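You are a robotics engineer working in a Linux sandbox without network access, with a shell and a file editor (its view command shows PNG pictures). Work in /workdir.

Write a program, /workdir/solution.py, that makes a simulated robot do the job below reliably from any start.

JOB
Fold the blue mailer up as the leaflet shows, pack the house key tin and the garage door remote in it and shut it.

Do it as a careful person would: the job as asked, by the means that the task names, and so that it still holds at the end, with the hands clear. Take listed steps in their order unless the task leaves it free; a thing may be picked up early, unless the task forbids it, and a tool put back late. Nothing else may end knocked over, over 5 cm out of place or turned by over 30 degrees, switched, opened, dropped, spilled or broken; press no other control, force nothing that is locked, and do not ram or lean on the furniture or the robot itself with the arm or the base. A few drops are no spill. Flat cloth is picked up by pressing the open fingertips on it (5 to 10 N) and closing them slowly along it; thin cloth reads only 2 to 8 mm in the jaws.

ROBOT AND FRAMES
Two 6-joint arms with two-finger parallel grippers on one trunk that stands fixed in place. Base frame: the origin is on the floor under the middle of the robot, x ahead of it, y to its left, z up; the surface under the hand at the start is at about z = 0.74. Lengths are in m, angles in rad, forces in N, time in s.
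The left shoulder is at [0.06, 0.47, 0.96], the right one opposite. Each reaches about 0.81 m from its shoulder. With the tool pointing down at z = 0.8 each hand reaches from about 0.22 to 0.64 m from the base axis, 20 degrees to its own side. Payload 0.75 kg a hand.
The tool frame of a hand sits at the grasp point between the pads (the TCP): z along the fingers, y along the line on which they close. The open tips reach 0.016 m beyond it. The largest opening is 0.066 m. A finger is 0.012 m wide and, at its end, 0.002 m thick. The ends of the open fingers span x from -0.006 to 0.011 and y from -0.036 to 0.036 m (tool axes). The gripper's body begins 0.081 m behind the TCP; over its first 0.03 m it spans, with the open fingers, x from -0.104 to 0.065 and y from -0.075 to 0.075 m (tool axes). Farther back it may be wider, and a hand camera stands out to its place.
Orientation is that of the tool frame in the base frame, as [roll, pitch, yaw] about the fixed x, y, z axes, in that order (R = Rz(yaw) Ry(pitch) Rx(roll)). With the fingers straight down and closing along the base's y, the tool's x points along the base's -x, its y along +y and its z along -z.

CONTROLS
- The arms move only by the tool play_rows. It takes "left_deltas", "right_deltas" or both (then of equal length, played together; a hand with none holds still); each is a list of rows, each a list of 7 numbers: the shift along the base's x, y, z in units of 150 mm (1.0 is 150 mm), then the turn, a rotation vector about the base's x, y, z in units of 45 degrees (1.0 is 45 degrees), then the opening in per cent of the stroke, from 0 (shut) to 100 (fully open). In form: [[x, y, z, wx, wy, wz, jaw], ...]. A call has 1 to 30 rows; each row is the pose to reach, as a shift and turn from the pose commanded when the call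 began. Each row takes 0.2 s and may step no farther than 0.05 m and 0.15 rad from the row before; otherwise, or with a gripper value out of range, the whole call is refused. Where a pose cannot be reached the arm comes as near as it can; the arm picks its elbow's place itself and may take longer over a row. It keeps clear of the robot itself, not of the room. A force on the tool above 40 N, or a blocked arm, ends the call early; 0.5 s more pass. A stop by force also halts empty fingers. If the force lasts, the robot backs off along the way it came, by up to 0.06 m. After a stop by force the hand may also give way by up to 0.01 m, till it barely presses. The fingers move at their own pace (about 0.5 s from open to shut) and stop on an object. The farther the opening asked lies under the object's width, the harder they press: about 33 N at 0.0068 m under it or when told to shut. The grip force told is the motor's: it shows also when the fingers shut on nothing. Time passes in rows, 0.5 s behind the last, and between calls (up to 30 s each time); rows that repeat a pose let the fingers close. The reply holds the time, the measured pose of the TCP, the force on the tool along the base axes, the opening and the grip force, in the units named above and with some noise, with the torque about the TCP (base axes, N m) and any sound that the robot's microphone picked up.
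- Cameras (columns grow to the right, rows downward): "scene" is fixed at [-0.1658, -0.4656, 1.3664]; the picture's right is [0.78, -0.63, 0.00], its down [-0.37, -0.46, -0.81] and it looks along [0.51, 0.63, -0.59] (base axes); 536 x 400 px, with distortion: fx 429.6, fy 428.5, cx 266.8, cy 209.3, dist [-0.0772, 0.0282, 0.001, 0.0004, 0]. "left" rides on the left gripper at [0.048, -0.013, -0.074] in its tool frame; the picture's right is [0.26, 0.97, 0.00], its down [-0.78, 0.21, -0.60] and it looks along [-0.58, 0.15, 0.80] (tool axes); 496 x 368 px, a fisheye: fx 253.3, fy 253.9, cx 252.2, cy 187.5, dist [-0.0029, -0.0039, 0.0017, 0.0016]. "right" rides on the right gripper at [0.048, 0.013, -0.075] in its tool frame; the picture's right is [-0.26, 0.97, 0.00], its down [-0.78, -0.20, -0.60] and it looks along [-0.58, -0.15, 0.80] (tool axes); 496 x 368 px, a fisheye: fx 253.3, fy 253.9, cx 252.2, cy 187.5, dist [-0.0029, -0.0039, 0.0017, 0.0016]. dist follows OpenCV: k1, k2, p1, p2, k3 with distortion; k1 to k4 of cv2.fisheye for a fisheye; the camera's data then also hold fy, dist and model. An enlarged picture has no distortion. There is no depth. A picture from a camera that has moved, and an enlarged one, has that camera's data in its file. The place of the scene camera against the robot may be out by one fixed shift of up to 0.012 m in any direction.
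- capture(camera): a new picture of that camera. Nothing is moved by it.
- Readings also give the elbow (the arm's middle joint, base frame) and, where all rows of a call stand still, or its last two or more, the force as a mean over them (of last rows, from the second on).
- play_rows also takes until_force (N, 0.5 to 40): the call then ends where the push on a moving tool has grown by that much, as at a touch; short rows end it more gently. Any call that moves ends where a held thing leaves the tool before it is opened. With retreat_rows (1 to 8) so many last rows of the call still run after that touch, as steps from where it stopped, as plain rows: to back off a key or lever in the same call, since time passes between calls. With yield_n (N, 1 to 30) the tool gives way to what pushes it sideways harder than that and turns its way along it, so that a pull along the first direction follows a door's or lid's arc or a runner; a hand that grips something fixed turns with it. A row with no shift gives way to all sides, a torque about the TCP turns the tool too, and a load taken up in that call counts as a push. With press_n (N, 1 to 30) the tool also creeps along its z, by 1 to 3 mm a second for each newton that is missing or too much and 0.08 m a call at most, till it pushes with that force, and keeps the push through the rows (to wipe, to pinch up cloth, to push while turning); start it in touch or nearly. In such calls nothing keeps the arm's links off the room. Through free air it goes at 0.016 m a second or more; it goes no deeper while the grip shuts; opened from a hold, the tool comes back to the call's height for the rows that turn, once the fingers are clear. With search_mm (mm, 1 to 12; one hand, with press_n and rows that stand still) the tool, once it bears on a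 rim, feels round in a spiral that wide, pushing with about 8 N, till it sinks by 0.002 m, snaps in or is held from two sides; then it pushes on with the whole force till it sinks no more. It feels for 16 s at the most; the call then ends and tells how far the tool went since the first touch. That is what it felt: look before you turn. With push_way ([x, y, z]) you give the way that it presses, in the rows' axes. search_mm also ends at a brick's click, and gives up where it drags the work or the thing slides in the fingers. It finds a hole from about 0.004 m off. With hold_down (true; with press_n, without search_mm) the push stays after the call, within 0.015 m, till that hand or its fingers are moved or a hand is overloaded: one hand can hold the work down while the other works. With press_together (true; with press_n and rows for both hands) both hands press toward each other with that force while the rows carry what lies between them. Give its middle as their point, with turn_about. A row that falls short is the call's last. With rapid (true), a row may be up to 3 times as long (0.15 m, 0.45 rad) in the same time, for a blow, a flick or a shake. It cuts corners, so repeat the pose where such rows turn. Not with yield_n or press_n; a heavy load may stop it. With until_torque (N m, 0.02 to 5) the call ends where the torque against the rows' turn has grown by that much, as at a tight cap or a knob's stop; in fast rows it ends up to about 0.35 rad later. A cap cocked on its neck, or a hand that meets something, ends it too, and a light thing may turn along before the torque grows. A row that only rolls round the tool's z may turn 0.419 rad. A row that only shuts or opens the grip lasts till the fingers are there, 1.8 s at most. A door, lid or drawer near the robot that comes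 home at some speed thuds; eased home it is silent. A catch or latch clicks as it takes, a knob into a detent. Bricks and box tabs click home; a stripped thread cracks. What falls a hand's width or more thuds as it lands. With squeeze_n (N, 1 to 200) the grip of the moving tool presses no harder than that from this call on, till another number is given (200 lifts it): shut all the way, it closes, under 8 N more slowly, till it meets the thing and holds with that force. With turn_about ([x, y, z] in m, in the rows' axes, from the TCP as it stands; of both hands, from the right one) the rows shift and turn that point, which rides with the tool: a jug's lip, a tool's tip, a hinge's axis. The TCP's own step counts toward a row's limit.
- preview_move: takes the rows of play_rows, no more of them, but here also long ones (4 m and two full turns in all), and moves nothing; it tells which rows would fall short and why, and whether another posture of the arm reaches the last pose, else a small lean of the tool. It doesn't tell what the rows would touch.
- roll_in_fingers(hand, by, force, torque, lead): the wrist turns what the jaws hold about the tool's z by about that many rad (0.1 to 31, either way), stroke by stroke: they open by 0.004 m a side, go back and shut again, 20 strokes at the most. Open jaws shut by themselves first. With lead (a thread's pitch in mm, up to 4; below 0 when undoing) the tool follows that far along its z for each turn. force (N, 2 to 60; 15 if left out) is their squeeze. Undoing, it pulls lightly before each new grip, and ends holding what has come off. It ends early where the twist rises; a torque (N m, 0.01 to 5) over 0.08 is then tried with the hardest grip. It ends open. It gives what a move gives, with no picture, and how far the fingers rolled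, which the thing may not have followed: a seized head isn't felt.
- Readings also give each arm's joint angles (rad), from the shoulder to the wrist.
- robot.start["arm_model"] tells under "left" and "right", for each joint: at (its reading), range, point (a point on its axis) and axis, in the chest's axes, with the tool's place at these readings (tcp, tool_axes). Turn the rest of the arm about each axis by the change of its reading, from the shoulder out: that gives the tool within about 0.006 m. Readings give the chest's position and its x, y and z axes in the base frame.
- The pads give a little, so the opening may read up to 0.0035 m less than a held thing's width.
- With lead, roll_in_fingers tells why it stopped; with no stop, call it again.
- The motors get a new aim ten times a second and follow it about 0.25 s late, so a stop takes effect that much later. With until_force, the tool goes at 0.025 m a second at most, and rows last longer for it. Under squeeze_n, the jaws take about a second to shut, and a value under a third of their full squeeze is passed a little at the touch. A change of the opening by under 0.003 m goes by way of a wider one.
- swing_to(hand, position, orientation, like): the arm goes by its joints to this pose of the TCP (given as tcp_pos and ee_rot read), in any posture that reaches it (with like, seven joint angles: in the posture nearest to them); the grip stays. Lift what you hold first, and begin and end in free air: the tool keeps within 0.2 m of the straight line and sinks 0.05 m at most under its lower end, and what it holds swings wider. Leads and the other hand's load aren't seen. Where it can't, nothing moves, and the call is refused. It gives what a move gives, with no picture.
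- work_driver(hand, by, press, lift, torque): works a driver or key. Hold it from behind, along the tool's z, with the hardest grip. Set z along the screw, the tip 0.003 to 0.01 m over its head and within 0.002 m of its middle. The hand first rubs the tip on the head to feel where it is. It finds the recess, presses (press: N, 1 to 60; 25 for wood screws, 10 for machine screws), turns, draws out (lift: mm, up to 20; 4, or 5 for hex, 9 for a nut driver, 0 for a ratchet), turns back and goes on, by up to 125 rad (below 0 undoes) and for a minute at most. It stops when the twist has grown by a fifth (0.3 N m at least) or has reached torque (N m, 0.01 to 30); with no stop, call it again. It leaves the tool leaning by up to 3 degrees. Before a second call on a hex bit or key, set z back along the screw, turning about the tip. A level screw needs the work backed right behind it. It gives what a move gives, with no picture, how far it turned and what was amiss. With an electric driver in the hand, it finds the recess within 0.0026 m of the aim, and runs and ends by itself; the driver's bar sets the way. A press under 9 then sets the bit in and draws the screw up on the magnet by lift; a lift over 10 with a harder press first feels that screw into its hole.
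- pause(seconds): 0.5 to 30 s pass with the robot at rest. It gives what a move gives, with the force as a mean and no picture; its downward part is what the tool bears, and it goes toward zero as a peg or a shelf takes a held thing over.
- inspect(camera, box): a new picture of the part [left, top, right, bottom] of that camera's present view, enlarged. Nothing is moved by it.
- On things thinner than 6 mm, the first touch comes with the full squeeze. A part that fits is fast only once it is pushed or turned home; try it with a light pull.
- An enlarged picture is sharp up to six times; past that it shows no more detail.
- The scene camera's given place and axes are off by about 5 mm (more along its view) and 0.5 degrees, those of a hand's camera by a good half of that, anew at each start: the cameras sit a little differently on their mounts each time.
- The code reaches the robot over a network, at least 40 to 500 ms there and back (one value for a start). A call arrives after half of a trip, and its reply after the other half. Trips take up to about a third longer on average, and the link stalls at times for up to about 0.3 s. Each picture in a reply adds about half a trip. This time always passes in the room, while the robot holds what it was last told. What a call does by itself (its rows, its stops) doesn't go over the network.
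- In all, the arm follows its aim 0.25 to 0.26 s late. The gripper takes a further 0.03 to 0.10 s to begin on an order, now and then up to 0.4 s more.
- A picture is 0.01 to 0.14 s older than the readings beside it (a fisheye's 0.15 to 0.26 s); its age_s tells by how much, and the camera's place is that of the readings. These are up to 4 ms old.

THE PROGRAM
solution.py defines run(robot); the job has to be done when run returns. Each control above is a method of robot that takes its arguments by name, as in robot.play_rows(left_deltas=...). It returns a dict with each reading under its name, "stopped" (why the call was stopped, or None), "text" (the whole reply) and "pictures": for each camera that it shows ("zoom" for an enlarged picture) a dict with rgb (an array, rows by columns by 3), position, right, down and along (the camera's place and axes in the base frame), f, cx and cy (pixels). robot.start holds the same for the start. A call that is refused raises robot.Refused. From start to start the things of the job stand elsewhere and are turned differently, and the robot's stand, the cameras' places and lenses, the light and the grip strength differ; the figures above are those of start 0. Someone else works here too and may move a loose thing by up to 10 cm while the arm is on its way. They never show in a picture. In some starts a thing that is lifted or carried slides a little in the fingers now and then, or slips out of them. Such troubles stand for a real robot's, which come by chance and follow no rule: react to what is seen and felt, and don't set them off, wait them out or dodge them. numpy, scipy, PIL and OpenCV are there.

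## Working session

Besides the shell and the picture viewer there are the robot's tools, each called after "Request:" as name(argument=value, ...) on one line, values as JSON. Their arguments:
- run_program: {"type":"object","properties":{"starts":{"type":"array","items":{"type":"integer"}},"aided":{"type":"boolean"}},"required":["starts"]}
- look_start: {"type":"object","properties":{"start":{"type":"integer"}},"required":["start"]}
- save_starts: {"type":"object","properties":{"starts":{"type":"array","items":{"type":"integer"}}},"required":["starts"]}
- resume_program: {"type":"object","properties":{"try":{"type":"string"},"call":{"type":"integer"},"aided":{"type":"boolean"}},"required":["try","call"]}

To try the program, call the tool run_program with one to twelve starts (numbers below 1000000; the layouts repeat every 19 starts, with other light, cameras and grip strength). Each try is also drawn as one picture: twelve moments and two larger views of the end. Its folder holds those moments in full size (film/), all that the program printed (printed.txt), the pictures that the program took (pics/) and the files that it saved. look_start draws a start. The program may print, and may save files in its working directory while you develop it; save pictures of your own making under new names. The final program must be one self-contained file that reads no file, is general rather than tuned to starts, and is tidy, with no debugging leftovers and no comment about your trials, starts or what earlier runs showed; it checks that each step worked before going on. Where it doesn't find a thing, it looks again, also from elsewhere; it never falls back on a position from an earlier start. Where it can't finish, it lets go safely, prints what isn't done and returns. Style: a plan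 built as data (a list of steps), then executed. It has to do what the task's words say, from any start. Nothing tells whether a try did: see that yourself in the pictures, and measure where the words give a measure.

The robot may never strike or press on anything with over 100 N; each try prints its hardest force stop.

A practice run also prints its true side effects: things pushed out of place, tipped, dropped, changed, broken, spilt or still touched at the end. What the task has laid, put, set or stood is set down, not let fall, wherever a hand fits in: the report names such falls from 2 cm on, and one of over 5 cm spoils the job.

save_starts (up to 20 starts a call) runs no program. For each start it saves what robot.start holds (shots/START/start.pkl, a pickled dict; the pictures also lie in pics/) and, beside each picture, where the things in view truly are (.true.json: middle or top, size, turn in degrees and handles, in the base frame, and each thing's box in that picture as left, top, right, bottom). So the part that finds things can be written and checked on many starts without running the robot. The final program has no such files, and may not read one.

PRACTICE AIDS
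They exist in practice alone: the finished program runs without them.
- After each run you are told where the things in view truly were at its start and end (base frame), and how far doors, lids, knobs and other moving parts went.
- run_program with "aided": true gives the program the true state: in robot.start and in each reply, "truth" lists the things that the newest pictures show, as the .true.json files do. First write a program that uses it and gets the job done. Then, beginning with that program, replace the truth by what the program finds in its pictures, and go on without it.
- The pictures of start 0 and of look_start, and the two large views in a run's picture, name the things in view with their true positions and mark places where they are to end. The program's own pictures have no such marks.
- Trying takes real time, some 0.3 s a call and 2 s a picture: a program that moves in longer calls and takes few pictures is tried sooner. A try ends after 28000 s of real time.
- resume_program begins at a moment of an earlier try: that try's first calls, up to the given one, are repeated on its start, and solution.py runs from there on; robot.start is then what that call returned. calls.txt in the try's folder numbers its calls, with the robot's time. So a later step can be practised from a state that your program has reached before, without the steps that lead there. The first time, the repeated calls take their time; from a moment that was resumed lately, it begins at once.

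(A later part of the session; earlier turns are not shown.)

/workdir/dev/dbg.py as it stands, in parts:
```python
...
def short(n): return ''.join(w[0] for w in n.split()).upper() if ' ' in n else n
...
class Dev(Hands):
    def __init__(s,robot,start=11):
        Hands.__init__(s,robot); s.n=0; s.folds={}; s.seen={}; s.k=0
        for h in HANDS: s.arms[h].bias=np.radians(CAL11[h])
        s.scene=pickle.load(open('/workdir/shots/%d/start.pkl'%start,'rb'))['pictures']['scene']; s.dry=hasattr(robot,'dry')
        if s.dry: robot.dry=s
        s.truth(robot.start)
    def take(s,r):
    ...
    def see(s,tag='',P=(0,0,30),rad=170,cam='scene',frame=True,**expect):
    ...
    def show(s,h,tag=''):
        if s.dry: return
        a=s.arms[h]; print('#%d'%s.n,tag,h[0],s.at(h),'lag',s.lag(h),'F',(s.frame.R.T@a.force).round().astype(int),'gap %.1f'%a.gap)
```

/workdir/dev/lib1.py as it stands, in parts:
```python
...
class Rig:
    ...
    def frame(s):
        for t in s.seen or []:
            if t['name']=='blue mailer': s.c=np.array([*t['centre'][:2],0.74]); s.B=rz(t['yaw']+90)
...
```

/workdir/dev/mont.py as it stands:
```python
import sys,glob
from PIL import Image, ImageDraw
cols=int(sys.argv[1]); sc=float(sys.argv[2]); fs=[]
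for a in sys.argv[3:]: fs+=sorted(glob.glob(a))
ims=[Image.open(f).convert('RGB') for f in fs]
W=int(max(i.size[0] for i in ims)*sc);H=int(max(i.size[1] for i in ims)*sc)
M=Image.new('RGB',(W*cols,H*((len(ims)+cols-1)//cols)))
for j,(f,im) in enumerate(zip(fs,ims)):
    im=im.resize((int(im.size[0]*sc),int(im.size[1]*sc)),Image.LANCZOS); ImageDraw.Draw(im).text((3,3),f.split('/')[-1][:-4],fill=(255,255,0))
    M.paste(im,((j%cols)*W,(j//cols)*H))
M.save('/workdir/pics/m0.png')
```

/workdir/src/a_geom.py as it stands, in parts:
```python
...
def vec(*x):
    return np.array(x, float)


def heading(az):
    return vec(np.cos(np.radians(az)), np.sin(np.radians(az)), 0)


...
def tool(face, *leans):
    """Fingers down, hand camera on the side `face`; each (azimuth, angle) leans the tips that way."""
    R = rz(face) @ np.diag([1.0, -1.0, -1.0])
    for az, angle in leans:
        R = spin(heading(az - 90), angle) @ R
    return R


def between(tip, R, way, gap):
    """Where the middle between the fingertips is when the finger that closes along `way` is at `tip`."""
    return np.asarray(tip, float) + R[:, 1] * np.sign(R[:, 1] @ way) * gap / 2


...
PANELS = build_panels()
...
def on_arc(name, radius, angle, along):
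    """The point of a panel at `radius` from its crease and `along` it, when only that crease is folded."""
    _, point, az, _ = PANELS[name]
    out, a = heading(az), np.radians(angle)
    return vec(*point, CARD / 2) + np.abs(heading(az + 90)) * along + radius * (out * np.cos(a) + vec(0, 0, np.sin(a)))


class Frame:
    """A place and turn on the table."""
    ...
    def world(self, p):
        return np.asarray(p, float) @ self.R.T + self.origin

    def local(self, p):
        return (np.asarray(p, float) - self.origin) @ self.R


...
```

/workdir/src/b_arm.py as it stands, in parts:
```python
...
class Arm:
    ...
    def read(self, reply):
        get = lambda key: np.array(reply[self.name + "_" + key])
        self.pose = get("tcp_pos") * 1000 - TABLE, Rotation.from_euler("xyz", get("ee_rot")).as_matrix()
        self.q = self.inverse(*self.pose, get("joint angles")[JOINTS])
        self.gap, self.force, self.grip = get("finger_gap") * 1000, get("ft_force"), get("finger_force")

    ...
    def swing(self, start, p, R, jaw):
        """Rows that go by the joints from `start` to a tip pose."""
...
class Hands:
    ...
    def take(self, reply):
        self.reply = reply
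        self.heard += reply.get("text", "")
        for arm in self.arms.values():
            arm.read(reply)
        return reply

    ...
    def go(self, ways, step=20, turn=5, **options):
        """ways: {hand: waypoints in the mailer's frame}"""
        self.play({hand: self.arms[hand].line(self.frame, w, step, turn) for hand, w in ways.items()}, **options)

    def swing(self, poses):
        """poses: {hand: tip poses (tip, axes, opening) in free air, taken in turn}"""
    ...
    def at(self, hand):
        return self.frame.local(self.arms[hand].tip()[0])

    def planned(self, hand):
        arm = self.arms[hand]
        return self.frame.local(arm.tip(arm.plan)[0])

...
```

```bash
cd /workdir; cat > dev/p1.py <<'EOF'

DOWN=[0,0,-1]
UP=vec(0,0,1)
def press(g,ways,force=14,hold=True):
    g.go({h:[(vec(*p)+UP*2,)] for h,p in ways.items()},step=10)
    g.go({h:[(None,)] for h in ways},wait=7,press_n=force,push_way=DOWN,free=True,**({'hold_down':True} if hold else {}))
def rise(g,hands,z=60):
    g.go({h:[(g.planned(h)+UP*z,)] for h in hands},step=15,free=True)
def drag(g,goal,grips):
    g.swing({h:[(vec(*p)+UP*120,R,0)] for h,(p,R) in grips.items()})
    g.go({h:[(vec(*p)+UP*25,)] for h,(p,R) in grips.items()})
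    press(g,{h:p for h,(p,R) in grips.items()},8,False)
    for h in grips: g.show(h,'pressed')
    a=g.frame; at={h:g.planned(h) for h in grips}; ways={h:[] for h in grips}
    for k in np.arange(1,5)/4:
        f=Frame(*(a.origin+(goal.origin-a.origin)*k)[:2],a.yaw+(goal.yaw-a.yaw)*k)
        for h,(p,R) in grips.items(): ways[h].append((a.local(f.world(at[h])),a.R.T@f.R@R))
    g.go(ways,step=8,turn=3,press_n=8,push_way=DOWN,free=True,wait=1)
    if g.dry: g.frame=goal
    for h in grips: g.show(h,'dragged')
    rise(g,grips)
    g.see('drag')
def peel(g,hand,name,radius,along,face,to=50,lean=10,sq=8,depth=3.5,out=9,gap=40):
    az=PANELS[name][2]; way=heading(az+180); R=tool(face,(az+180,lean))
    e=on_arc(name,radius,0,along)*[1,1,0]
    p=between(e-way*out,R,way,gap)
    g.swing({hand:[(p+UP*90,R,gap)]})
    g.go({hand:[(p+UP*20,)]}); g.go({hand:[(p-UP*depth,)]},step=8,wait=1); g.show(hand,'down %s'%p)
    g.go({hand:[(None,None,0)]},wait=7,squeeze_n=sq); g.show(hand,'shut')
    if g.dry: g.arms[hand].gap=gap-2*out
    now=g.arms[hand].gap
    return e,R,way,now
def run(robot):
    g=Dev(robot); g.see('a')
    drag(g,Frame(350,20,-35),{'left':((-10,115,3),tool(110)),'right':((10,-115,3),tool(-60))})
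    for holder,hp,hR,hand,name,radius,along,face,to in (
        ('right',(-15,-25,3),tool(0,(45,35)) @ np.eye(3),'left','front',57.8,25,90,50),
        ('right',(0,50,3),tool(180,(90,15)),'left','left inner',55.8,22,0,50),
        ('left',(160,0,3),tool(90,(0,15)),'right','flap',51.6,0,-90,50)):
        g.swing({holder:[(vec(*hp)+UP*130,hR,0)],hand:[(vec(*{'front':(-150,100,160),'left inner':(0,220,160),'flap':(200,-150,160)}[name]),tool(face),40)]})
        g.go({holder:[(vec(*hp)+UP*20,)]}); press(g,{holder:hp}); g.show(holder,'hold'); g.see('h')
        e,R,way,now=peel(g,hand,name,radius,along,face)
        g.see('s',e,60,frame=False)
        for angs in ((4,8,12),(18,24,30),(37,44,to)):
            g.go({hand:[(between(on_arc(name,radius,a,along)-UP*1.5,R,way,now),) for a in angs]},step=10); g.show(hand,'lift'); g.see('l',e,70,frame=False)
        g.go({hand:[(g.planned(hand)-way*10,None,50)]},wait=2,squeeze_n=200)
        rise(g,[hand],80); rise(g,[holder],110); g.see('e')
EOF
sed -i "s/'right',(-15,-25,3),tool(0,(45,35)) @ np.eye(3)/'right',(-15,-25,3),tool(180,(125,35))/" dev/p1.py
cat > mk <<'EOF'
#!/bin/bash
# mk EXP... : build a development solution.py
cd /workdir; cat src/a_geom.py src/b_arm.py dev/dbg.py "$@" > solution.py
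EOF
chmod +x mk; ./mk dev/p1.py; time python3 dev/dry.py
```

```text
#1 drag:367 (19 rows)  l.d405/r.bar=-6@11 l.d405/r.d405=-6@15 l.d405/r.wrist=-1@9 r.finger/stand=-2@19 l.finger/stand=-2@17
#2 drag:368 (5 rows)  l.finger/stand=-8@1 l.bar/stand=-8@5 l.wrist/stand=3@5 l.cube/stand=-8@5 r.finger/stand=-8@1 r.bar/stand=-8@5 r.wrist/stand=3@5 r.cube/stand=-8@5
#3 press:362 (3 rows)  l.finger/stand=-8@1 l.bar/stand=-8@1 l.d405/stand=-8@3 l.wrist/stand=-8@3 l.cube/stand=-8@1 r.finger/stand=-8@1 r.bar/stand=-8@1 r.d405/stand=-8@3 r.wrist/stand=-8@3 r.cube/stand=-8@1
#4 press:363 (8 rows)  l.finger/stand=-8@1 l.bar/stand=-8@1 l.d405/stand=-8@1 l.wrist/stand=-8@1 l.cube/stand=-8@1 r.finger/stand=-8@1 r.bar/stand=-8@1 r.d405/stand=-8@1 r.wrist/stand=-8@1 r.cube/stand=-8@1
#5 drag:375 (24 rows)  l.finger/stand=-8@1 l.bar/stand=-8@1 l.d405/stand=-8@1 l.wrist/stand=-8@1 l.cube/stand=-8@1 r.finger/stand=-8@1 r.bar/stand=-8@1 r.d405/stand=-8@1 r.wrist/stand=-8@1 r.cube/stand=-8@1 l.d405/r.d405=-7@21
#6 drag:375 (24 rows)  l.finger/stand=-8@1 l.bar/stand=-8@1 l.d405/stand=-8@1 l.wrist/stand=-8@1 l.cube/stand=-8@1 r.finger/stand=-8@1 r.bar/stand=-8@1 r.d405/stand=-8@1 r.wrist/stand=-5@1 r.cube/stand=-3@1 l.d405/r.d405=-8@11
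#7 drag:375 (8 rows)  l.d405/r.d405=-7@1
#9 run:397 (20 rows)  l.d405/r.d405=-6@3
#15 peel:385 (4 rows)  l.d405/stand=-4@4
#16 peel:386 (8 rows)  l.d405/stand=-4@1
#17 run:402 (3 rows)  l.d405/stand=-4@1
#18 run:402 (3 rows)  l.d405/stand=3@1Traceback (most recent call last):
  File "/workdir/dev/dry.py", line 83, in <module>
    m=Mock(); M['run'](m); print('time %.0f s, %d calls'%(m.t,m.dry.n))
              ~~~~~~~~^^^
  File "/workdir/solution.py", line 397, in run
    g.swing({holder:[(vec(*hp)+UP*130,hR,0)],hand:[(vec(*{'front':(-150,100,160),'left inner':(0,220,160),'flap':(200,-150,160)}[name]),tool(face),40)]})
    ~~~~~~~^^^^^^^^^^^^^^^^^^^^^^^^^^^^^^^^^^^^^^^^^^^^^^^^^^^^^^^^^^^^^^^^^^^^^^^^^^^^^^^^^^^^^^^^^^^^^^^^^^^^^^^^^^^^^^^^^^^^^^^^^^^^^^^^^^^^^^^^^^^^^^
  File "/workdir/solution.py", line 289, in swing
    rows += arm.swing(rows[-1][0] if rows else arm.plan, self.frame.world(p), self.frame.R @ R, jaw)
            ~~~~~~~~~^^^^^^^^^^^^^^^^^^^^^^^^^^^^^^^^^^^^^^^^^^^^^^^^^^^^^^^^^^^^^^^^^^^^^^^^^^^^^^^
  File "/workdir/solution.py", line 227, in swing
    goal = self.solve(p, R)
  File "/workdir/solution.py", line 205, in solve
    raise Trouble("the %s hand cannot reach %s (joints %s)" % (self.name, p.round(), np.degrees(q).round()))
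<run_path>.Trouble: the left hand cannot reach [476. 200. 160.] (joints [ 33.  30.  74.   2.  73. 178.])

real	0m9.919s
user	0m8.797s
sys	0m0.356s
```

```bash
cd /workdir; python3 - <<'EOF'
import re
s=open('dev/dbg.py').read()
s=s.replace("        if s.dry: robot.dry=s\n","        if s.dry: robot.dry=s; s.frame=Frame(370,53,-7)\n")
open('dev/dbg.py','w').write(s)
s=open('dev/p1.py').read()
s=s.replace("tool(110)),'right':((10,-115,3),tool(-60))","tool(180)),'right':((10,-115,3),tool(180))")
s=s.replace("'left inner',55.8,22,0,50","'left inner',55.8,22,180,50").replace("'front',57.8,25,90,50","'front',57.8,25,-90,50").replace("tool(180,(90,15))","tool(0,(90,15))")
open('dev/p1.py','w').write(s)
EOF
./mk dev/p1.py; time python3 dev/dry.py
```

```text
#21 run:397 (24 rows)  l.bar/r.bar=-3@3Traceback (most recent call last):
  File "/workdir/dev/dry.py", line 83, in <module>
    m=Mock(); M['run'](m); print('time %.0f s, %d calls'%(m.t,m.dry.n))
              ~~~~~~~~^^^
  File "/workdir/solution.py", line 397, in run
    g.swing({holder:[(vec(*hp)+UP*130,hR,0)],hand:[(vec(*{'front':(-150,100,160),'left inner':(0,220,160),'flap':(200,-150,160)}[name]),tool(face),40)]})
    ~~~~~~~^^^^^^^^^^^^^^^^^^^^^^^^^^^^^^^^^^^^^^^^^^^^^^^^^^^^^^^^^^^^^^^^^^^^^^^^^^^^^^^^^^^^^^^^^^^^^^^^^^^^^^^^^^^^^^^^^^^^^^^^^^^^^^^^^^^^^^^^^^^^^^
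  File "/workdir/solution.py", line 289, in swing
    rows += arm.swing(rows[-1][0] if rows else arm.plan, self.frame.world(p), self.frame.R @ R, jaw)
            ~~~~~~~~~^^^^^^^^^^^^^^^^^^^^^^^^^^^^^^^^^^^^^^^^^^^^^^^^^^^^^^^^^^^^^^^^^^^^^^^^^^^^^^^
  File "/workdir/solution.py", line 227, in swing
    goal = self.solve(p, R)
  File "/workdir/solution.py", line 205, in solve
    raise Trouble("the %s hand cannot reach %s (joints %s)" % (self.name, p.round(), np.degrees(q).round()))
<run_path>.Trouble: the left hand cannot reach [481. -72. 133.] (joints [ 54.  69.   8.  -3.  85. -72.])

real	0m9.583s
user	0m9.465s
sys	0m0.128s
```

```bash
cd /workdir; sed -i "s/tool(90,(0,15))/tool(90,(-15,35))/; s/'left inner':(0,220,160)/'left inner':(0,260,160)/" dev/p1.py; ./mk dev/p1.py; time python3 dev/dry.py 18
```

```text
#21 run:397 (24 rows)  l.bar/r.bar=1@3
#36 run:397 (16 rows)  l.d405/r.d405=-8@11Traceback (most recent call last):
  File "/workdir/dev/dry.py", line 83, in <module>
    m=Mock(); M['run'](m); print('time %.0f s, %d calls'%(m.t,m.dry.n))
              ~~~~~~~~^^^
  File "/workdir/solution.py", line 399, in run
    e,R,way,now=peel(g,hand,name,radius,along,face)
                ~~~~^^^^^^^^^^^^^^^^^^^^^^^^^^^^^^^
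  File "/workdir/solution.py", line 384, in peel
    g.swing({hand:[(p+UP*90,R,gap)]})
    ~~~~~~~^^^^^^^^^^^^^^^^^^^^^^^^^^
  File "/workdir/solution.py", line 289, in swing
    rows += arm.swing(rows[-1][0] if rows else arm.plan, self.frame.world(p), self.frame.R @ R, jaw)
            ~~~~~~~~~^^^^^^^^^^^^^^^^^^^^^^^^^^^^^^^^^^^^^^^^^^^^^^^^^^^^^^^^^^^^^^^^^^^^^^^^^^^^^^^
  File "/workdir/solution.py", line 227, in swing
    goal = self.solve(p, R)
  File "/workdir/solution.py", line 205, in solve
    raise Trouble("the %s hand cannot reach %s (joints %s)" % (self.name, p.round(), np.degrees(q).round()))
<run_path>.Trouble: the right hand cannot reach [ 543. -115.   93.] (joints [ 32.  73.   6.  12. 106. -20.])

real	0m7.247s
user	0m7.279s
sys	0m0.164s
```

```bash
cd /workdir; sed -i "s/Frame(350,20,-35)/Frame(355,-5,-40)/; s/'flap':(200,-150,160)/'flap':(200,-220,160)/; s/tool(90,(-15,35))/tool(90,(-15,38))/; s/((0,50,3),tool(0/((0,45,3),tool(0/" dev/p1.py; ./mk dev/p1.py; time python3 dev/dry.py
```

```text
#21 run:397 (24 rows)  l.bar/r.bar=1@3
#36 run:397 (16 rows)  l.d405/r.d405=1@9
#38 press:362 (2 rows)  l q[ 54  66  44   3  28 -77] q5min 28 
#39 press:363 (8 rows)  l q[ 54  66  44   3  28 -77] q5min 28 
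#41 peel:385 (4 rows)  l.bar/r.bar=-0@4
#42 peel:385 (4 rows)  l.bar/r.bar=-0@1
#43 peel:386 (8 rows)  l.bar/r.bar=2@1
#44 run:402 (3 rows)  l.bar/r.bar=-1@3
#45 run:402 (3 rows)  l.bar/r.bar=-4@1
#46 run:402 (3 rows)  l.bar/r.bar=-4@3
#47 run:403 (3 rows)  l.bar/r.bar=3@1
#49 rise:365 (8 rows)  l.bar/r.bar=-6@8
time 93 s, 49 calls
real	0m12.814s
user	0m12.816s
sys	0m0.172s
```

```bash
cd /workdir; sed -i "s/'left',(160,0,3)/'left',(145,0,3)/; s/tool(90,(-15,38))/tool(90,(-12,41))/; s/'flap':(200,-220,160)/'flap':(200,-250,160)/" dev/p1.py; ./mk dev/p1.py; python3 dev/dry.py 30
```

```text
time 94 s, 49 calls
```

Request:
run_program(starts=[11], aided=true)

```text
start 11: the program ran to its end; ended at 108 s after 49 calls; force stops 0; side effects: none; picture: runs/020_start11/film.png
truly, at the start (base frame, m): blue mailer middle [0.37, 0.053, 0.741], turned -97.0 degrees; house key tin middle [0.443, 0.358, 0.748], turned 157.0 degrees; blue mailer inside top [0.373, 0.052, 0.743], turned -97.0 degrees; garage door remote middle [0.381, -0.262, 0.748], turned -5.0 degrees; blue mailer right wall top middle [0.353, -0.091, 0.741], turned to -0.0 degrees (shut 90.0, open 0.0); blue mailer right outer wall middle [0.356, -0.059, 0.741], turned to -0.0 degrees (shut 90.0, open 0.0); blue mailer right inner wall middle [0.349, -0.122, 0.741], turned to -0.0 degrees (shut 90.0, open 0.0); blue mailer right front ear middle [0.284, -0.038, 0.741], turned to -0.0 degrees (shut 90.0, open 0.0); blue mailer right back ear middle [0.431, -0.055, 0.741], turned to 0.0 degrees (shut 90.0, open 0.0); blue mailer front wall middle [0.295, 0.062, 0.741], turned to 0.0 degrees (shut 90.0, open 0.0); blue mailer back wall middle [0.445, 0.044, 0.741], turned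 to -0.0 degrees (shut 90.0, open 0.0); blue mailer right lid wing middle [0.507, -0.057, 0.741], turned to 0.0 degrees (shut 90.0, open 0.0); blue mailer lid middle [0.518, 0.035, 0.741], turned to -0.0 degrees (shut 90.0, open 0.0); blue mailer left front ear middle [0.308, 0.161, 0.741], turned to -0.0 degrees (shut 90.0, open 0.0); blue mailer left outer wall middle [0.383, 0.164, 0.741], turned to -0.0 degrees (shut 90.0, open 0.0); blue mailer left wall top middle [0.387, 0.197, 0.741], turned to -0.0 degrees (shut 90.0, open 0.0)
truly, at the end (base frame, m): blue mailer middle [0.362, 0.015, 0.742], turned -126.0 degrees; house key tin middle [0.443, 0.358, 0.748], turned 157.0 degrees; blue mailer inside top [0.366, 0.013, 0.743], turned -126.0 degrees; garage door remote middle [0.381, -0.262, 0.748], turned -5.0 degrees; blue mailer lid middle [0.483, -0.072, 0.741], turned to 0.0 degrees (shut 90.0, open 0.0); blue mailer right lid wing middle [0.429, -0.147, 0.742], turned to 0.3 degrees (shut 90.0, open 0.0); blue mailer back wall middle [0.424, -0.029, 0.742], turned to -0.0 degrees (shut 90.0, open 0.0); blue mailer tuck flap middle [0.54, -0.113, 0.742], turned to 1.1 degrees (shut 90.0, open 0.0); blue mailer right back ear middle [0.364, -0.109, 0.742], turned to 0.3 degrees (shut 90.0, open 0.0); blue mailer left lid wing middle [0.538, 0.003, 0.742], turned to 0.2 degrees (shut 90.0, open 0.0); blue mailer left back ear middle [0.481, 0.053, 0.742], turned to 0.1 degrees (shut 90.0, open 0.0); blue mailer right outer wall middle [0.296, -0.076, 0.742], turned to -0.0 degrees (shut 90.0, open 0.0); blue mailer right wall top middle [0.277, -0.102, 0.742], turned to 0.4 degrees (shut 90.0, open 0.0); blue mailer left outer wall middle [0.428, 0.107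, 0.742], turned to -0.0 degrees (shut 90.0, open 0.0); blue mailer right inner wall middle [0.259, -0.127, 0.742], turned to -0.0 degrees (shut 90.0, open 0.0); blue mailer front wall middle [0.301, 0.06, 0.742], turned to 0.1 degrees (shut 90.0, open 0.0)
truly, parts that move: blue mailer right wall top turns from 90 (shut) to 0 (open) degrees: -0 at the start, -0 to 0.5 on the way, 0.4 at the end; blue mailer right outer wall turns from 90 (shut) to 0 (open) degrees: -0 at the start, -0.1 to 0.2 on the way, -0 at the end; blue mailer right inner wall turns from 90 (shut) to 0 (open) degrees: -0 at the start, -0 to -0 on the way, -0 at the end; blue mailer right front ear turns from 90 (shut) to 0 (open) degrees: -0 at the start, -0 to 0.1 on the way, 0.1 at the end; blue mailer right back ear turns from 90 (shut) to 0 (open) degrees: 0 at the start, 0 to 0.3 on the way, 0.3 at the end; blue mailer front wall turns from 90 (shut) to 0 (open) degrees: 0 at the start, 0 to 0.1 on the way, 0.1 at the end; blue mailer back wall turns from 90 (shut) to 0 (open) degrees: -0 at the start, -0 to 0.1 on the way, -0 at the end; blue mailer right lid wing turns from 90 (shut) to 0 (open) degrees: 0 at the start, 0 to 0.3 on the way, 0.3 at the end
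```

```bash
cd /workdir/runs/020_start11; cat printed.txt; ls . pics film
```

```text
.:
calls.txt
film
film.png
pics
printed.txt
solution.py

film:
00_0s.png
01_11s.png
02_17s.png
03_34s.png
04_39s.png
05_55s.png
06_60s.png
07_71s.png
08_80s.png
09_91s.png
10_98s.png
11_108s.png

pics:
000_left.json
000_left.png
000_right.json
000_right.png
000_scene.json
000_scene.png
```

```bash
cd /workdir; sed -i "s/s.dry=hasattr(robot,'dry')/s.dry=type(robot).__name__=='Mock'/" dev/dbg.py; ./mk dev/p1.py
```

```text
(no output)
```

Request:
run_program(starts=[11], aided=true)

```text
start 11: the program crashed; ended at 0 s after 1 calls; force stops 0; side effects: none; picture: runs/021_start11/film.png
truly, at the start (base frame, m): blue mailer middle [0.37, 0.053, 0.741], turned -97.0 degrees; house key tin middle [0.443, 0.358, 0.748], turned 157.0 degrees; blue mailer inside top [0.373, 0.052, 0.743], turned -97.0 degrees; garage door remote middle [0.381, -0.262, 0.748], turned -5.0 degrees; blue mailer right wall top middle [0.353, -0.091, 0.741], turned to -0.0 degrees (shut 90.0, open 0.0); blue mailer right outer wall middle [0.356, -0.059, 0.741], turned to -0.0 degrees (shut 90.0, open 0.0); blue mailer right inner wall middle [0.349, -0.122, 0.741], turned to -0.0 degrees (shut 90.0, open 0.0); blue mailer right front ear middle [0.284, -0.038, 0.741], turned to -0.0 degrees (shut 90.0, open 0.0); blue mailer right back ear middle [0.431, -0.055, 0.741], turned to 0.0 degrees (shut 90.0, open 0.0); blue mailer front wall middle [0.295, 0.062, 0.741], turned to 0.0 degrees (shut 90.0, open 0.0); blue mailer back wall middle [0.445, 0.044, 0.741], turned to -0.0 degrees (shut 90.0, open 0.0); blue mailer right lid wing middle [0.507, -0.057, 0.741], turned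 to 0.0 degrees (shut 90.0, open 0.0); blue mailer lid middle [0.518, 0.035, 0.741], turned to -0.0 degrees (shut 90.0, open 0.0); blue mailer left front ear middle [0.308, 0.161, 0.741], turned to -0.0 degrees (shut 90.0, open 0.0); blue mailer left outer wall middle [0.383, 0.164, 0.741], turned to -0.0 degrees (shut 90.0, open 0.0); blue mailer left wall top middle [0.387, 0.197, 0.741], turned to -0.0 degrees (shut 90.0, open 0.0)
truly, at the end (base frame, m): blue mailer middle [0.37, 0.053, 0.741], turned -97.0 degrees; house key tin middle [0.443, 0.358, 0.748], turned 157.0 degrees; blue mailer inside top [0.373, 0.052, 0.743], turned -97.0 degrees; garage door remote middle [0.381, -0.262, 0.748], turned -5.0 degrees; blue mailer right wall top middle [0.353, -0.091, 0.741], turned to -0.0 degrees (shut 90.0, open 0.0); blue mailer right outer wall middle [0.356, -0.059, 0.741], turned to -0.0 degrees (shut 90.0, open 0.0); blue mailer right inner wall middle [0.349, -0.122, 0.741], turned to -0.0 degrees (shut 90.0, open 0.0); blue mailer right front ear middle [0.284, -0.038, 0.741], turned to -0.0 degrees (shut 90.0, open 0.0); blue mailer right back ear middle [0.431, -0.055, 0.741], turned to 0.0 degrees (shut 90.0, open 0.0); blue mailer front wall middle [0.295, 0.062, 0.741], turned to 0.0 degrees (shut 90.0, open 0.0); blue mailer back wall middle [0.445, 0.044, 0.741], turned to -0.0 degrees (shut 90.0, open 0.0); blue mailer right lid wing middle [0.507, -0.057, 0.741], turned to 0.0 degrees (shut 90.0, open 0.0); blue mailer lid middle [0.518, 0.035, 0.741], turned to -0.0 degrees (shut 90.0, open 0.0); blue mailer left front ear middle [0.308, 0.161, 0.741], turned to -0.0 degrees (shut 90.0, open 0.0); blue mailer left outer wall middle [0.383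, 0.164, 0.741], turned to -0.0 degrees (shut 90.0, open 0.0); blue mailer left wall top middle [0.387, 0.197, 0.741], turned to -0.0 degrees (shut 90.0, open 0.0)
truly, parts that move: blue mailer right wall top turns from 90 (shut) to 0 (open) degrees: -0 at the start, -0 to -0 on the way, -0 at the end; blue mailer right outer wall turns from 90 (shut) to 0 (open) degrees: -0 at the start, -0 to -0 on the way, -0 at the end; blue mailer right inner wall turns from 90 (shut) to 0 (open) degrees: -0 at the start, -0 to -0 on the way, -0 at the end; blue mailer right front ear turns from 90 (shut) to 0 (open) degrees: -0 at the start, -0 to -0 on the way, -0 at the end; blue mailer right back ear turns from 90 (shut) to 0 (open) degrees: 0 at the start, 0 to 0 on the way, 0 at the end; blue mailer front wall turns from 90 (shut) to 0 (open) degrees: 0 at the start, 0 to 0 on the way, 0 at the end; blue mailer back wall turns from 90 (shut) to 0 (open) degrees: -0 at the start, -0 to -0 on the way, -0 at the end; blue mailer right lid wing turns from 90 (shut) to 0 (open) degrees: 0 at the start, 0 to 0 on the way, 0 at the end
Traceback (most recent call last):
  File "solution.py", line 391, in run
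    g=Dev(robot); g.see('a')
                  ~~~~~^^^^^
  File "solution.py", line 348, in see
    r=s.take(s.robot.inspect(camera='scene',box=[int(x) for x in (max(0,uv[0]-k*1.33),max(0,uv[1]-k),min(536,uv[0]+k*1.33),min(400,uv[1]+k))])); pic=r['pictures']['zoom']
  File "solution.py", line 329, in take
    s.n+=1; Hands.take(s,r)
            ~~~~~~~~~~^^^^^
  File "solution.py", line 249, in take
    arm.read(reply)
    ~~~~~~~~^^^^^^^
  File "solution.py", line 159, in read
    self.pose = get("tcp_pos") * 1000 - TABLE, Rotation.from_euler("xyz", get("ee_rot")).as_matrix()
                ~~~^^^^^^^^^^^
  File "solution.py", line 158, in <lambda>
    get = lambda key: np.array(reply[self.name + "_" + key])
                               ~~~~~^^^^^^^^^^^^^^^^^^^^^^^
KeyError: 'left_tcp_pos'
```

```bash
cd /workdir; python3 - <<'EOF'
s=open('src/a_geom.py').read()
s=open('src/b_arm.py').read()
s=s.replace("""        for arm in self.arms.values():
            arm.read(reply)
""","""        for hand, arm in self.arms.items():
            if hand + "_tcp_pos" in reply:
                arm.read(reply)
""")
open('src/b_arm.py','w').write(s)
EOF
./mk dev/p1.py; python3 -c "
import pickle,glob
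pic,r,cmd,tr=pickle.load(open(sorted(glob.glob('runs/005*/left*.pkl'))[0],'rb')); print(r.keys()); print(pic.keys())"; grep -n "capture" dev/e[2-5].py dev/lib0.py | cut -c1-200 | head -5
```

```text
dict_keys(['stopped', 'text', 't', 'left_tcp_pos', 'left_ee_rot', 'left_ft_force', 'left_mean force', 'left_moment', 'left_finger_gap', 'left_finger_force', 'left_joint angles', 'left_elbow', 'right_tcp_pos', 'right_ee_rot', 'right_ft_force', 'right_mean force', 'right_moment', 'right_finger_gap', 'right_finger_force', 'right_joint angles', 'right_elbow', "left joints allow a turn about the tool's z of", 'chest position', 'chest axes', 'truth'])
dict_keys(['position', 'right', 'down', 'along', 'f', 'cx', 'cy', 'fy', 'dist', 'model', 'age_s', 'rgb'])
dev/lib0.py:46:        r=s.robot.inspect(camera=cam,box=[int(b) for b in box]) if box is not None else s.robot.capture(camera=cam)
```

Request:
run_program(starts=[11], aided=true)

```text
start 11: the program crashed; ended at 93 s after 54 calls; force stops 0; side effects: keybox lid is still touched; picture: runs/022_start11/film.png
truly, at the start (base frame, m): blue mailer middle [0.37, 0.053, 0.741], turned -97.0 degrees; house key tin middle [0.443, 0.358, 0.748], turned 157.0 degrees; blue mailer inside top [0.373, 0.052, 0.743], turned -97.0 degrees; garage door remote middle [0.381, -0.262, 0.748], turned -5.0 degrees; blue mailer right wall top middle [0.353, -0.091, 0.741], turned to -0.0 degrees (shut 90.0, open 0.0); blue mailer right outer wall middle [0.356, -0.059, 0.741], turned to -0.0 degrees (shut 90.0, open 0.0); blue mailer right inner wall middle [0.349, -0.122, 0.741], turned to -0.0 degrees (shut 90.0, open 0.0); blue mailer right front ear middle [0.284, -0.038, 0.741], turned to -0.0 degrees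 (shut 90.0, open 0.0); blue mailer right back ear middle [0.431, -0.055, 0.741], turned to 0.0 degrees (shut 90.0, open 0.0); blue mailer front wall middle [0.295, 0.062, 0.741], turned to 0.0 degrees (shut 90.0, open 0.0); blue mailer back wall middle [0.445, 0.044, 0.741], turned to -0.0 degrees (shut 90.0, open 0.0); blue mailer right lid wing middle [0.507, -0.057, 0.741], turned to 0.0 degrees (shut 90.0, open 0.0); blue mailer lid middle [0.518, 0.035, 0.741], turned to -0.0 degrees (shut 90.0, open 0.0); blue mailer left front ear middle [0.308, 0.161, 0.741], turned to -0.0 degrees (shut 90.0, open 0.0); blue mailer left outer wall middle [0.383, 0.164, 0.741], turned to -0.0 degrees (shut 90.0, open 0.0); blue mailer left wall top middle [0.387, 0.197, 0.741], turned to -0.0 degrees (shut 90.0, open 0.0)
truly, at the end (base frame, m): blue mailer middle [0.367, 0.006, 0.742], turned -125.0 degrees; house key tin middle [0.443, 0.358, 0.748], turned 157.0 degrees; blue mailer inside top [0.371, 0.003, 0.743], turned -125.0 degrees; garage door remote middle [0.381, -0.262, 0.748], turned -5.0 degrees; blue mailer lid middle [0.49, -0.079, 0.741], turned to 0.0 degrees (shut 90.0, open 0.0); blue mailer back wall middle [0.43, -0.037, 0.741], turned to -0.0 degrees (shut 90.0, open 0.0); blue mailer tuck flap middle [0.548, -0.119, 0.741], turned to 0.0 degrees (shut 90.0, open 0.0); blue mailer left lid wing middle [0.543, -0.003, 0.741], turned to 0.1 degrees (shut 90.0, open 0.0); blue mailer right lid wing middle [0.437, -0.156, 0.741], turned to 0.0 degrees (shut 90.0, open 0.0); blue mailer left back ear middle [0.485, 0.046, 0.742], turned to 0.1 degrees (shut 90.0, open 0.0); blue mailer right back ear middle [0.371, -0.119, 0.742], turned to 0.3 degrees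 (shut 90.0, open 0.0); blue mailer left outer wall middle [0.431, 0.098, 0.742], turned to 0.0 degrees (shut 90.0, open 0.0); blue mailer right outer wall middle [0.303, -0.087, 0.742], turned to 0.1 degrees (shut 90.0, open 0.0); blue mailer left wall top middle [0.45, 0.125, 0.742], turned to -0.0 degrees (shut 90.0, open 0.0); tube vase middle [0.445, -0.455, 0.818], turned -90.0 degrees; blue mailer right wall top middle [0.285, -0.113, 0.742], turned to 0.4 degrees (shut 90.0, open 0.0)
truly, parts that move: blue mailer right wall top turns from 90 (shut) to 0 (open) degrees: -0 at the start, -0 to 0.5 on the way, 0.4 at the end; blue mailer right outer wall turns from 90 (shut) to 0 (open) degrees: -0 at the start, -0.1 to 0.2 on the way, 0.1 at the end; blue mailer right inner wall turns from 90 (shut) to 0 (open) degrees: -0 at the start, -0 to -0 on the way, -0 at the end; blue mailer right front ear turns from 90 (shut) to 0 (open) degrees: -0 at the start, -0 to 0.1 on the way, 0.1 at the end; blue mailer right back ear turns from 90 (shut) to 0 (open) degrees: 0 at the start, 0 to 0.3 on the way, 0.3 at the end; blue mailer front wall turns from 90 (shut) to 0 (open) degrees: 0 at the start, 0 to 0.1 on the way, 0.1 at the end; blue mailer back wall turns from 90 (shut) to 0 (open) degrees: -0 at the start, -0 to -0 on the way, -0 at the end; blue mailer right lid wing turns from 90 (shut) to 0 (open) degrees: 0 at the start, 0 to 0 on the way, 0 at the end
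2 -3 14] gap 0.0
#6 dragged l [50.3 45.9 -0.3] lag [0. 0. 0.] F [-6  8 10] gap 0.1
#6 dragged r [ -57.5 -155.4    3.2] lag [0. 0. 0.] F [5 1 9] gap 0.0
#8 02drag  @360,8,-35
#12 hold r [-20.2 -23.1   3.6] lag [0. 0. 0.] F [ 0 -8 15] gap 0.0
#13 03h  @363,14,-35
#16 down [-93.6  25.    3.5] l [-97.4  24.7   2.1] lag [-3.8 -0.3  2.1] F [-4  2 15] gap 40.1
#17 shut l [-102.3   24.7    0.8] lag [-8.7 -0.3  0.8] F [-15   5  24] gap 29.4
#18 04s  @364,15,-35
#19 lift l [-90.7  25.5  12.6] lag [-2.2  0.5 -1.9] F [ 1 -1 -2] gap 16.1
#20 05l  @364,15,-35
#21 lift l [-84.9  25.4  28.9] lag [-2.8  0.4 -2.6] F [-1  0 -3] gap 0.0
#22 06l  @364,15,-35
#23 lift l [-71.4  24.4  45.1] lag [-2.3 -0.6 -1.8] F [0 0 0] gap 0.0
#24 07l  @364,15,-35
#28 08e  @360,11,-34
#33 hold r [-1.6 48.3  3. ] lag [0. 0. 0.] F [ 0 -7 14] gap 0.0
#34 09h  @362,14,-34
#37 down [ 22.  193.3   3.5] l [ 20.  197.4  -0.7] lag [-2.   4.1 -0.7] F [-1 -1  6] gap 39.8
#38 shut l [ 20.3 198.7  -2.7] lag [-1.7  5.4 -2.6] F [2 1 8] gap 9.8
#39 10s  @362,15,-34
#40 lift l [ 17.1 199.6   5.2] lag [-4.9  1.6 -7.2] F [ 0  0 -4] gap 0.6
#41 11l  @362,15,-34
#42 lift l [ 19.8 195.5  23.2] lag [-2.2  3.8 -5.6] F [-1  0 -2] gap 0.6
#43 12l  @362,15,-34
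#44 lift l [ 22.  182.1  39.3] lag [-0.   2.8 -4.3] F [ 1  1 -3] gap 0.6
#45 13l  @362,15,-34
#49 14e  @361,13,-34
#53 hold l [152.2   0.4   1.5] lag [0. 0. 0.] F [-9  3 13] gap 0.0
#54 15h  @367,6,-35
Traceback (most recent call last):
  File "solution.py", line 400, in run
    e,R,way,now=peel(g,hand,name,radius,along,face)
                ~~~~^^^^^^^^^^^^^^^^^^^^^^^^^^^^^^^
  File "solution.py", line 385, in peel
    g.swing({hand:[(p+UP*90,R,gap)]})
    ~~~~~~~^^^^^^^^^^^^^^^^^^^^^^^^^^
  File "solution.py", line 290, in swing
    rows += arm.swing(rows[-1][0] if rows else arm.plan, self.frame.world(p), self.frame.R @ R, jaw)
            ~~~~~~~~~^^^^^^^^^^^^^^^^^^^^^^^^^^^^^^^^^^^^^^^^^^^^^^^^^^^^^^^^^^^^^^^^^^^^^^^^^^^^^^^
  File "solution.py", line 227, in swing
    goal = self.solve(p, R)
  File "solution.py", line 205, in solve
    raise Trouble("the %s hand cannot reach %s (joints %s)" % (self.name, p.round(), np.degrees(q).round()))
<run_path>.Trouble: the right hand cannot reach [ 560. -129.   93.] (joints [ 30.  74.   5.  12. 106. -22.])
```

```bash
cd /workdir; head -8 runs/022_start11/printed.txt; python3 dev/mont.py 2 1 runs/022_start11/04s.png runs/022_start11/05l.png runs/022_start11/10s.png runs/022_start11/11l.png
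```

```text
#1 01a  @370,53,-7
#5 pressed l [-11.8 118.   -0.4] lag [0. 0. 0.] F [-3  2 12] gap 0.1
#5 pressed r [   6.1 -120.1    2.8] lag [0. 0. 0.] F [-2 -3 14] gap 0.0
#6 dragged l [50.3 45.9 -0.3] lag [0. 0. 0.] F [-6  8 10] gap 0.1
#6 dragged r [ -57.5 -155.4    3.2] lag [0. 0. 0.] F [5 1 9] gap 0.0
#8 02drag  @360,8,-35
#12 hold r [-20.2 -23.1   3.6] lag [0. 0. 0.] F [ 0 -8 15] gap 0.0
#13 03h  @363,14,-35
```

View /workdir/pics/m0.png

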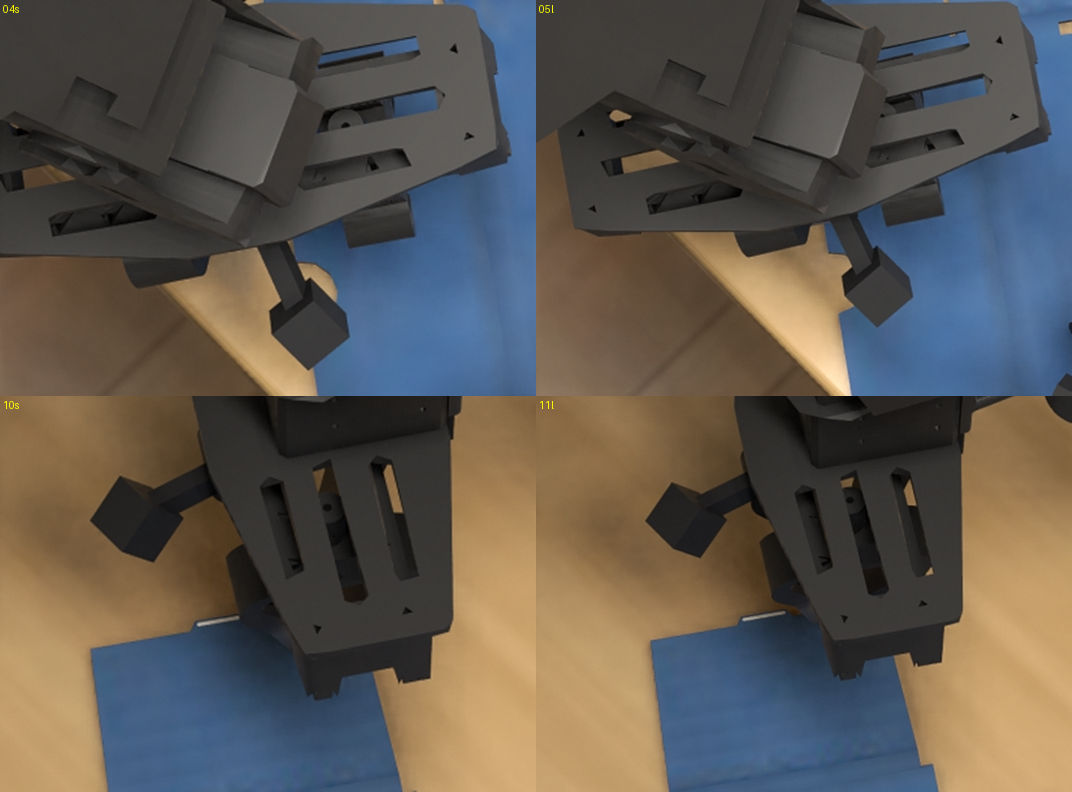

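```bash
cd /workdir; cat > dev/prim.py <<'EOF'

DOWN=[0,0,-1]
UP=vec(0,0,1)
def press(g,ways,force=14,hold=True):
    g.go({h:[(vec(*p)+UP*2,)] for h,p in ways.items()},step=10)
    g.go({h:[(None,)] for h in ways},wait=7,press_n=force,push_way=DOWN,free=True,**({'hold_down':True} if hold else {}))
def rise(g,hands,z=60):
    g.go({h:[(g.planned(h)+UP*z,)] for h in hands},step=15,free=True)
def drag(g,goal,grips):
    g.swing({h:[(vec(*p)+UP*120,R,0)] for h,(p,R) in grips.items()})
    g.go({h:[(vec(*p)+UP*25,)] for h,(p,R) in grips.items()})
    press(g,{h:p for h,(p,R) in grips.items()},8,False)
    a=g.frame; at={h:g.planned(h) for h in grips}; ways={h:[] for h in grips}
    for k in np.arange(1,5)/4:
        f=Frame(*(a.origin+(goal.origin-a.origin)*k)[:2],a.yaw+(goal.yaw-a.yaw)*k)
        for h,(p,R) in grips.items(): ways[h].append((a.local(f.world(at[h])),a.R.T@f.R@R))
    g.go(ways,step=8,turn=3,press_n=8,push_way=DOWN,free=True,wait=1)
    if g.dry: g.frame=goal
    rise(g,grips)
    g.see('drag')
EOF
cat > dev/p2.py <<'EOF'
def peel(g,hand,name,radius,along,face,lean=15,gap=66,mode='slide',over=12,to=7,pn=3,out=8):
    az=PANELS[name][2]; way=heading(az+180); R=tool(face,(az+180,lean))
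    e=on_arc(name,radius,0,along)*[1,1,0]
    mid=lambda p:between(p,R,way,gap)
    def st(tag):
        if not g.dry:
            t=g.at(hand)-(mid(e)-e)-e; F=g.frame.R.T@g.arms[hand].force
            return '%s %.1f,%.1f F%.0f,%.0f; '%(tag,t@way,t[2],F@way,F[2])
        return ''
    g.swing({hand:[(mid(e-way*out)+UP*50,R,gap)]})
    g.go({hand:[(mid(e-way*out)+UP*5,)]},step=15)
    g.go({hand:[(None,)]},wait=7,press_n=pn,push_way=DOWN,free=True); s=st('dn')
    z=g.planned(hand)[2]-mid(e)[2]
    if mode=='slide':
        g.go({hand:[(mid(e+way*over)+UP*z,)]},step=3,wait=2,press_n=pn,push_way=DOWN); s+=st('in')
        g.go({hand:[(mid(on_arc(name,radius,a,along)+way*over+UP*z),) for a in (to/2,to)]},step=3,wait=1); s+=st('up')
    elif mode=='plain':
        g.go({hand:[(mid(e+way*over)+UP*z,)]},step=3,wait=1); s+=st('in')
        g.go({hand:[(mid(on_arc(name,radius,a,along)+way*over+UP*z),) for a in (to/2,to)]},step=3,wait=1); s+=st('up')
    else:
        w=list(g.frame.R@way)
        g.go({hand:[(mid(e+way*2)+UP*z,)]},step=3,press_n=pn,push_way=DOWN); s+=st('at')
        g.go({hand:[(None,)]},wait=6,press_n=over,push_way=w,free=True); s+=st('in')
        p=g.planned(hand)
        g.go({hand:[(p+UP*radius*np.radians(to),)]},step=2,wait=1,press_n=over,push_way=w); s+=st('up')
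    print(short(name),mode,lean,gap,over,s)
    g.see('l',e,70,frame=False)
    g.go({hand:[(g.planned(hand)-way*25,)]},free=True); rise(g,[hand],50); g.see('r',e,120)
def run(robot):
    g=Dev(robot)
    for holder,hp,hR,hand,name,radius,along,face,park in (
        ('right',(0,30,3),tool(180,(90,10)),'left','left inner',55.8,22,180,(0,260,160)),
        ('left',(0,-30,3),tool(180,(-90,10)),'right','right inner',55.8,22,180,(0,-260,160))):
        g.swing({holder:[(vec(*hp)+UP*130,hR,0)],hand:[(vec(*park),tool(face),40)]})
        g.go({holder:[(vec(*hp)+UP*20,)]}); press(g,{holder:hp},22); g.show(holder,'hold'); g.see('h')
        for kw in ((dict(mode='slide'),dict(mode='force',over=8),dict(mode='plain'),dict(mode='slide',lean=40))
                   if hand=='left' else (dict(mode='force',over=8),dict(mode='slide',lean=25,gap=0),dict(mode='slide',lean=8),dict(mode='plain',lean=8))):
            try: peel(g,hand,name,radius,along,face,**kw)
            except Trouble as t: print('TROUBLE',t); rise(g,[hand],50)
        rise(g,[holder,hand],110)
EOF
./mk dev/prim.py dev/p2.py; python3 dev/dry.py | grep -v "^[LR]I"
```

```text
Traceback (most recent call last):
  File "/workdir/dev/dry.py", line 83, in <module>
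    m=Mock(); M['run'](m); print('time %.0f s, %d calls'%(m.t,m.dry.n))
              ~~~~~~~~^^^
  File "/workdir/solution.py", line 412, in run
    g.swing({holder:[(vec(*hp)+UP*130,hR,0)],hand:[(vec(*park),tool(face),40)]})
    ~~~~~~~^^^^^^^^^^^^^^^^^^^^^^^^^^^^^^^^^^^^^^^^^^^^^^^^^^^^^^^^^^^^^^^^^^^^^
  File "/workdir/solution.py", line 290, in swing
    rows += arm.swing(rows[-1][0] if rows else arm.plan, self.frame.world(p), self.frame.R @ R, jaw)
            ~~~~~~~~~^^^^^^^^^^^^^^^^^^^^^^^^^^^^^^^^^^^^^^^^^^^^^^^^^^^^^^^^^^^^^^^^^^^^^^^^^^^^^^^
  File "/workdir/solution.py", line 227, in swing
    goal = self.solve(p, R)
  File "/workdir/solution.py", line 205, in solve
    raise Trouble("the %s hand cannot reach %s (joints %s)" % (self.name, p.round(), np.degrees(q).round()))
<run_path>.Trouble: the right hand cannot reach [374.  83. 133.] (joints [58. 62. 21.  6. 89. 66.])
```

```bash
cd /workdir; sed -i "s/tool(180,(90,10))/tool(180,(70,25))/; s/tool(180,(-90,10))/tool(180,(-50,20))/; s/UP\*130,hR/UP*90,hR/" dev/p2.py; ./mk dev/prim.py dev/p2.py; python3 dev/dry.py | grep -v "^[LR]I"
```

```text
time 116 s, 68 calls
```

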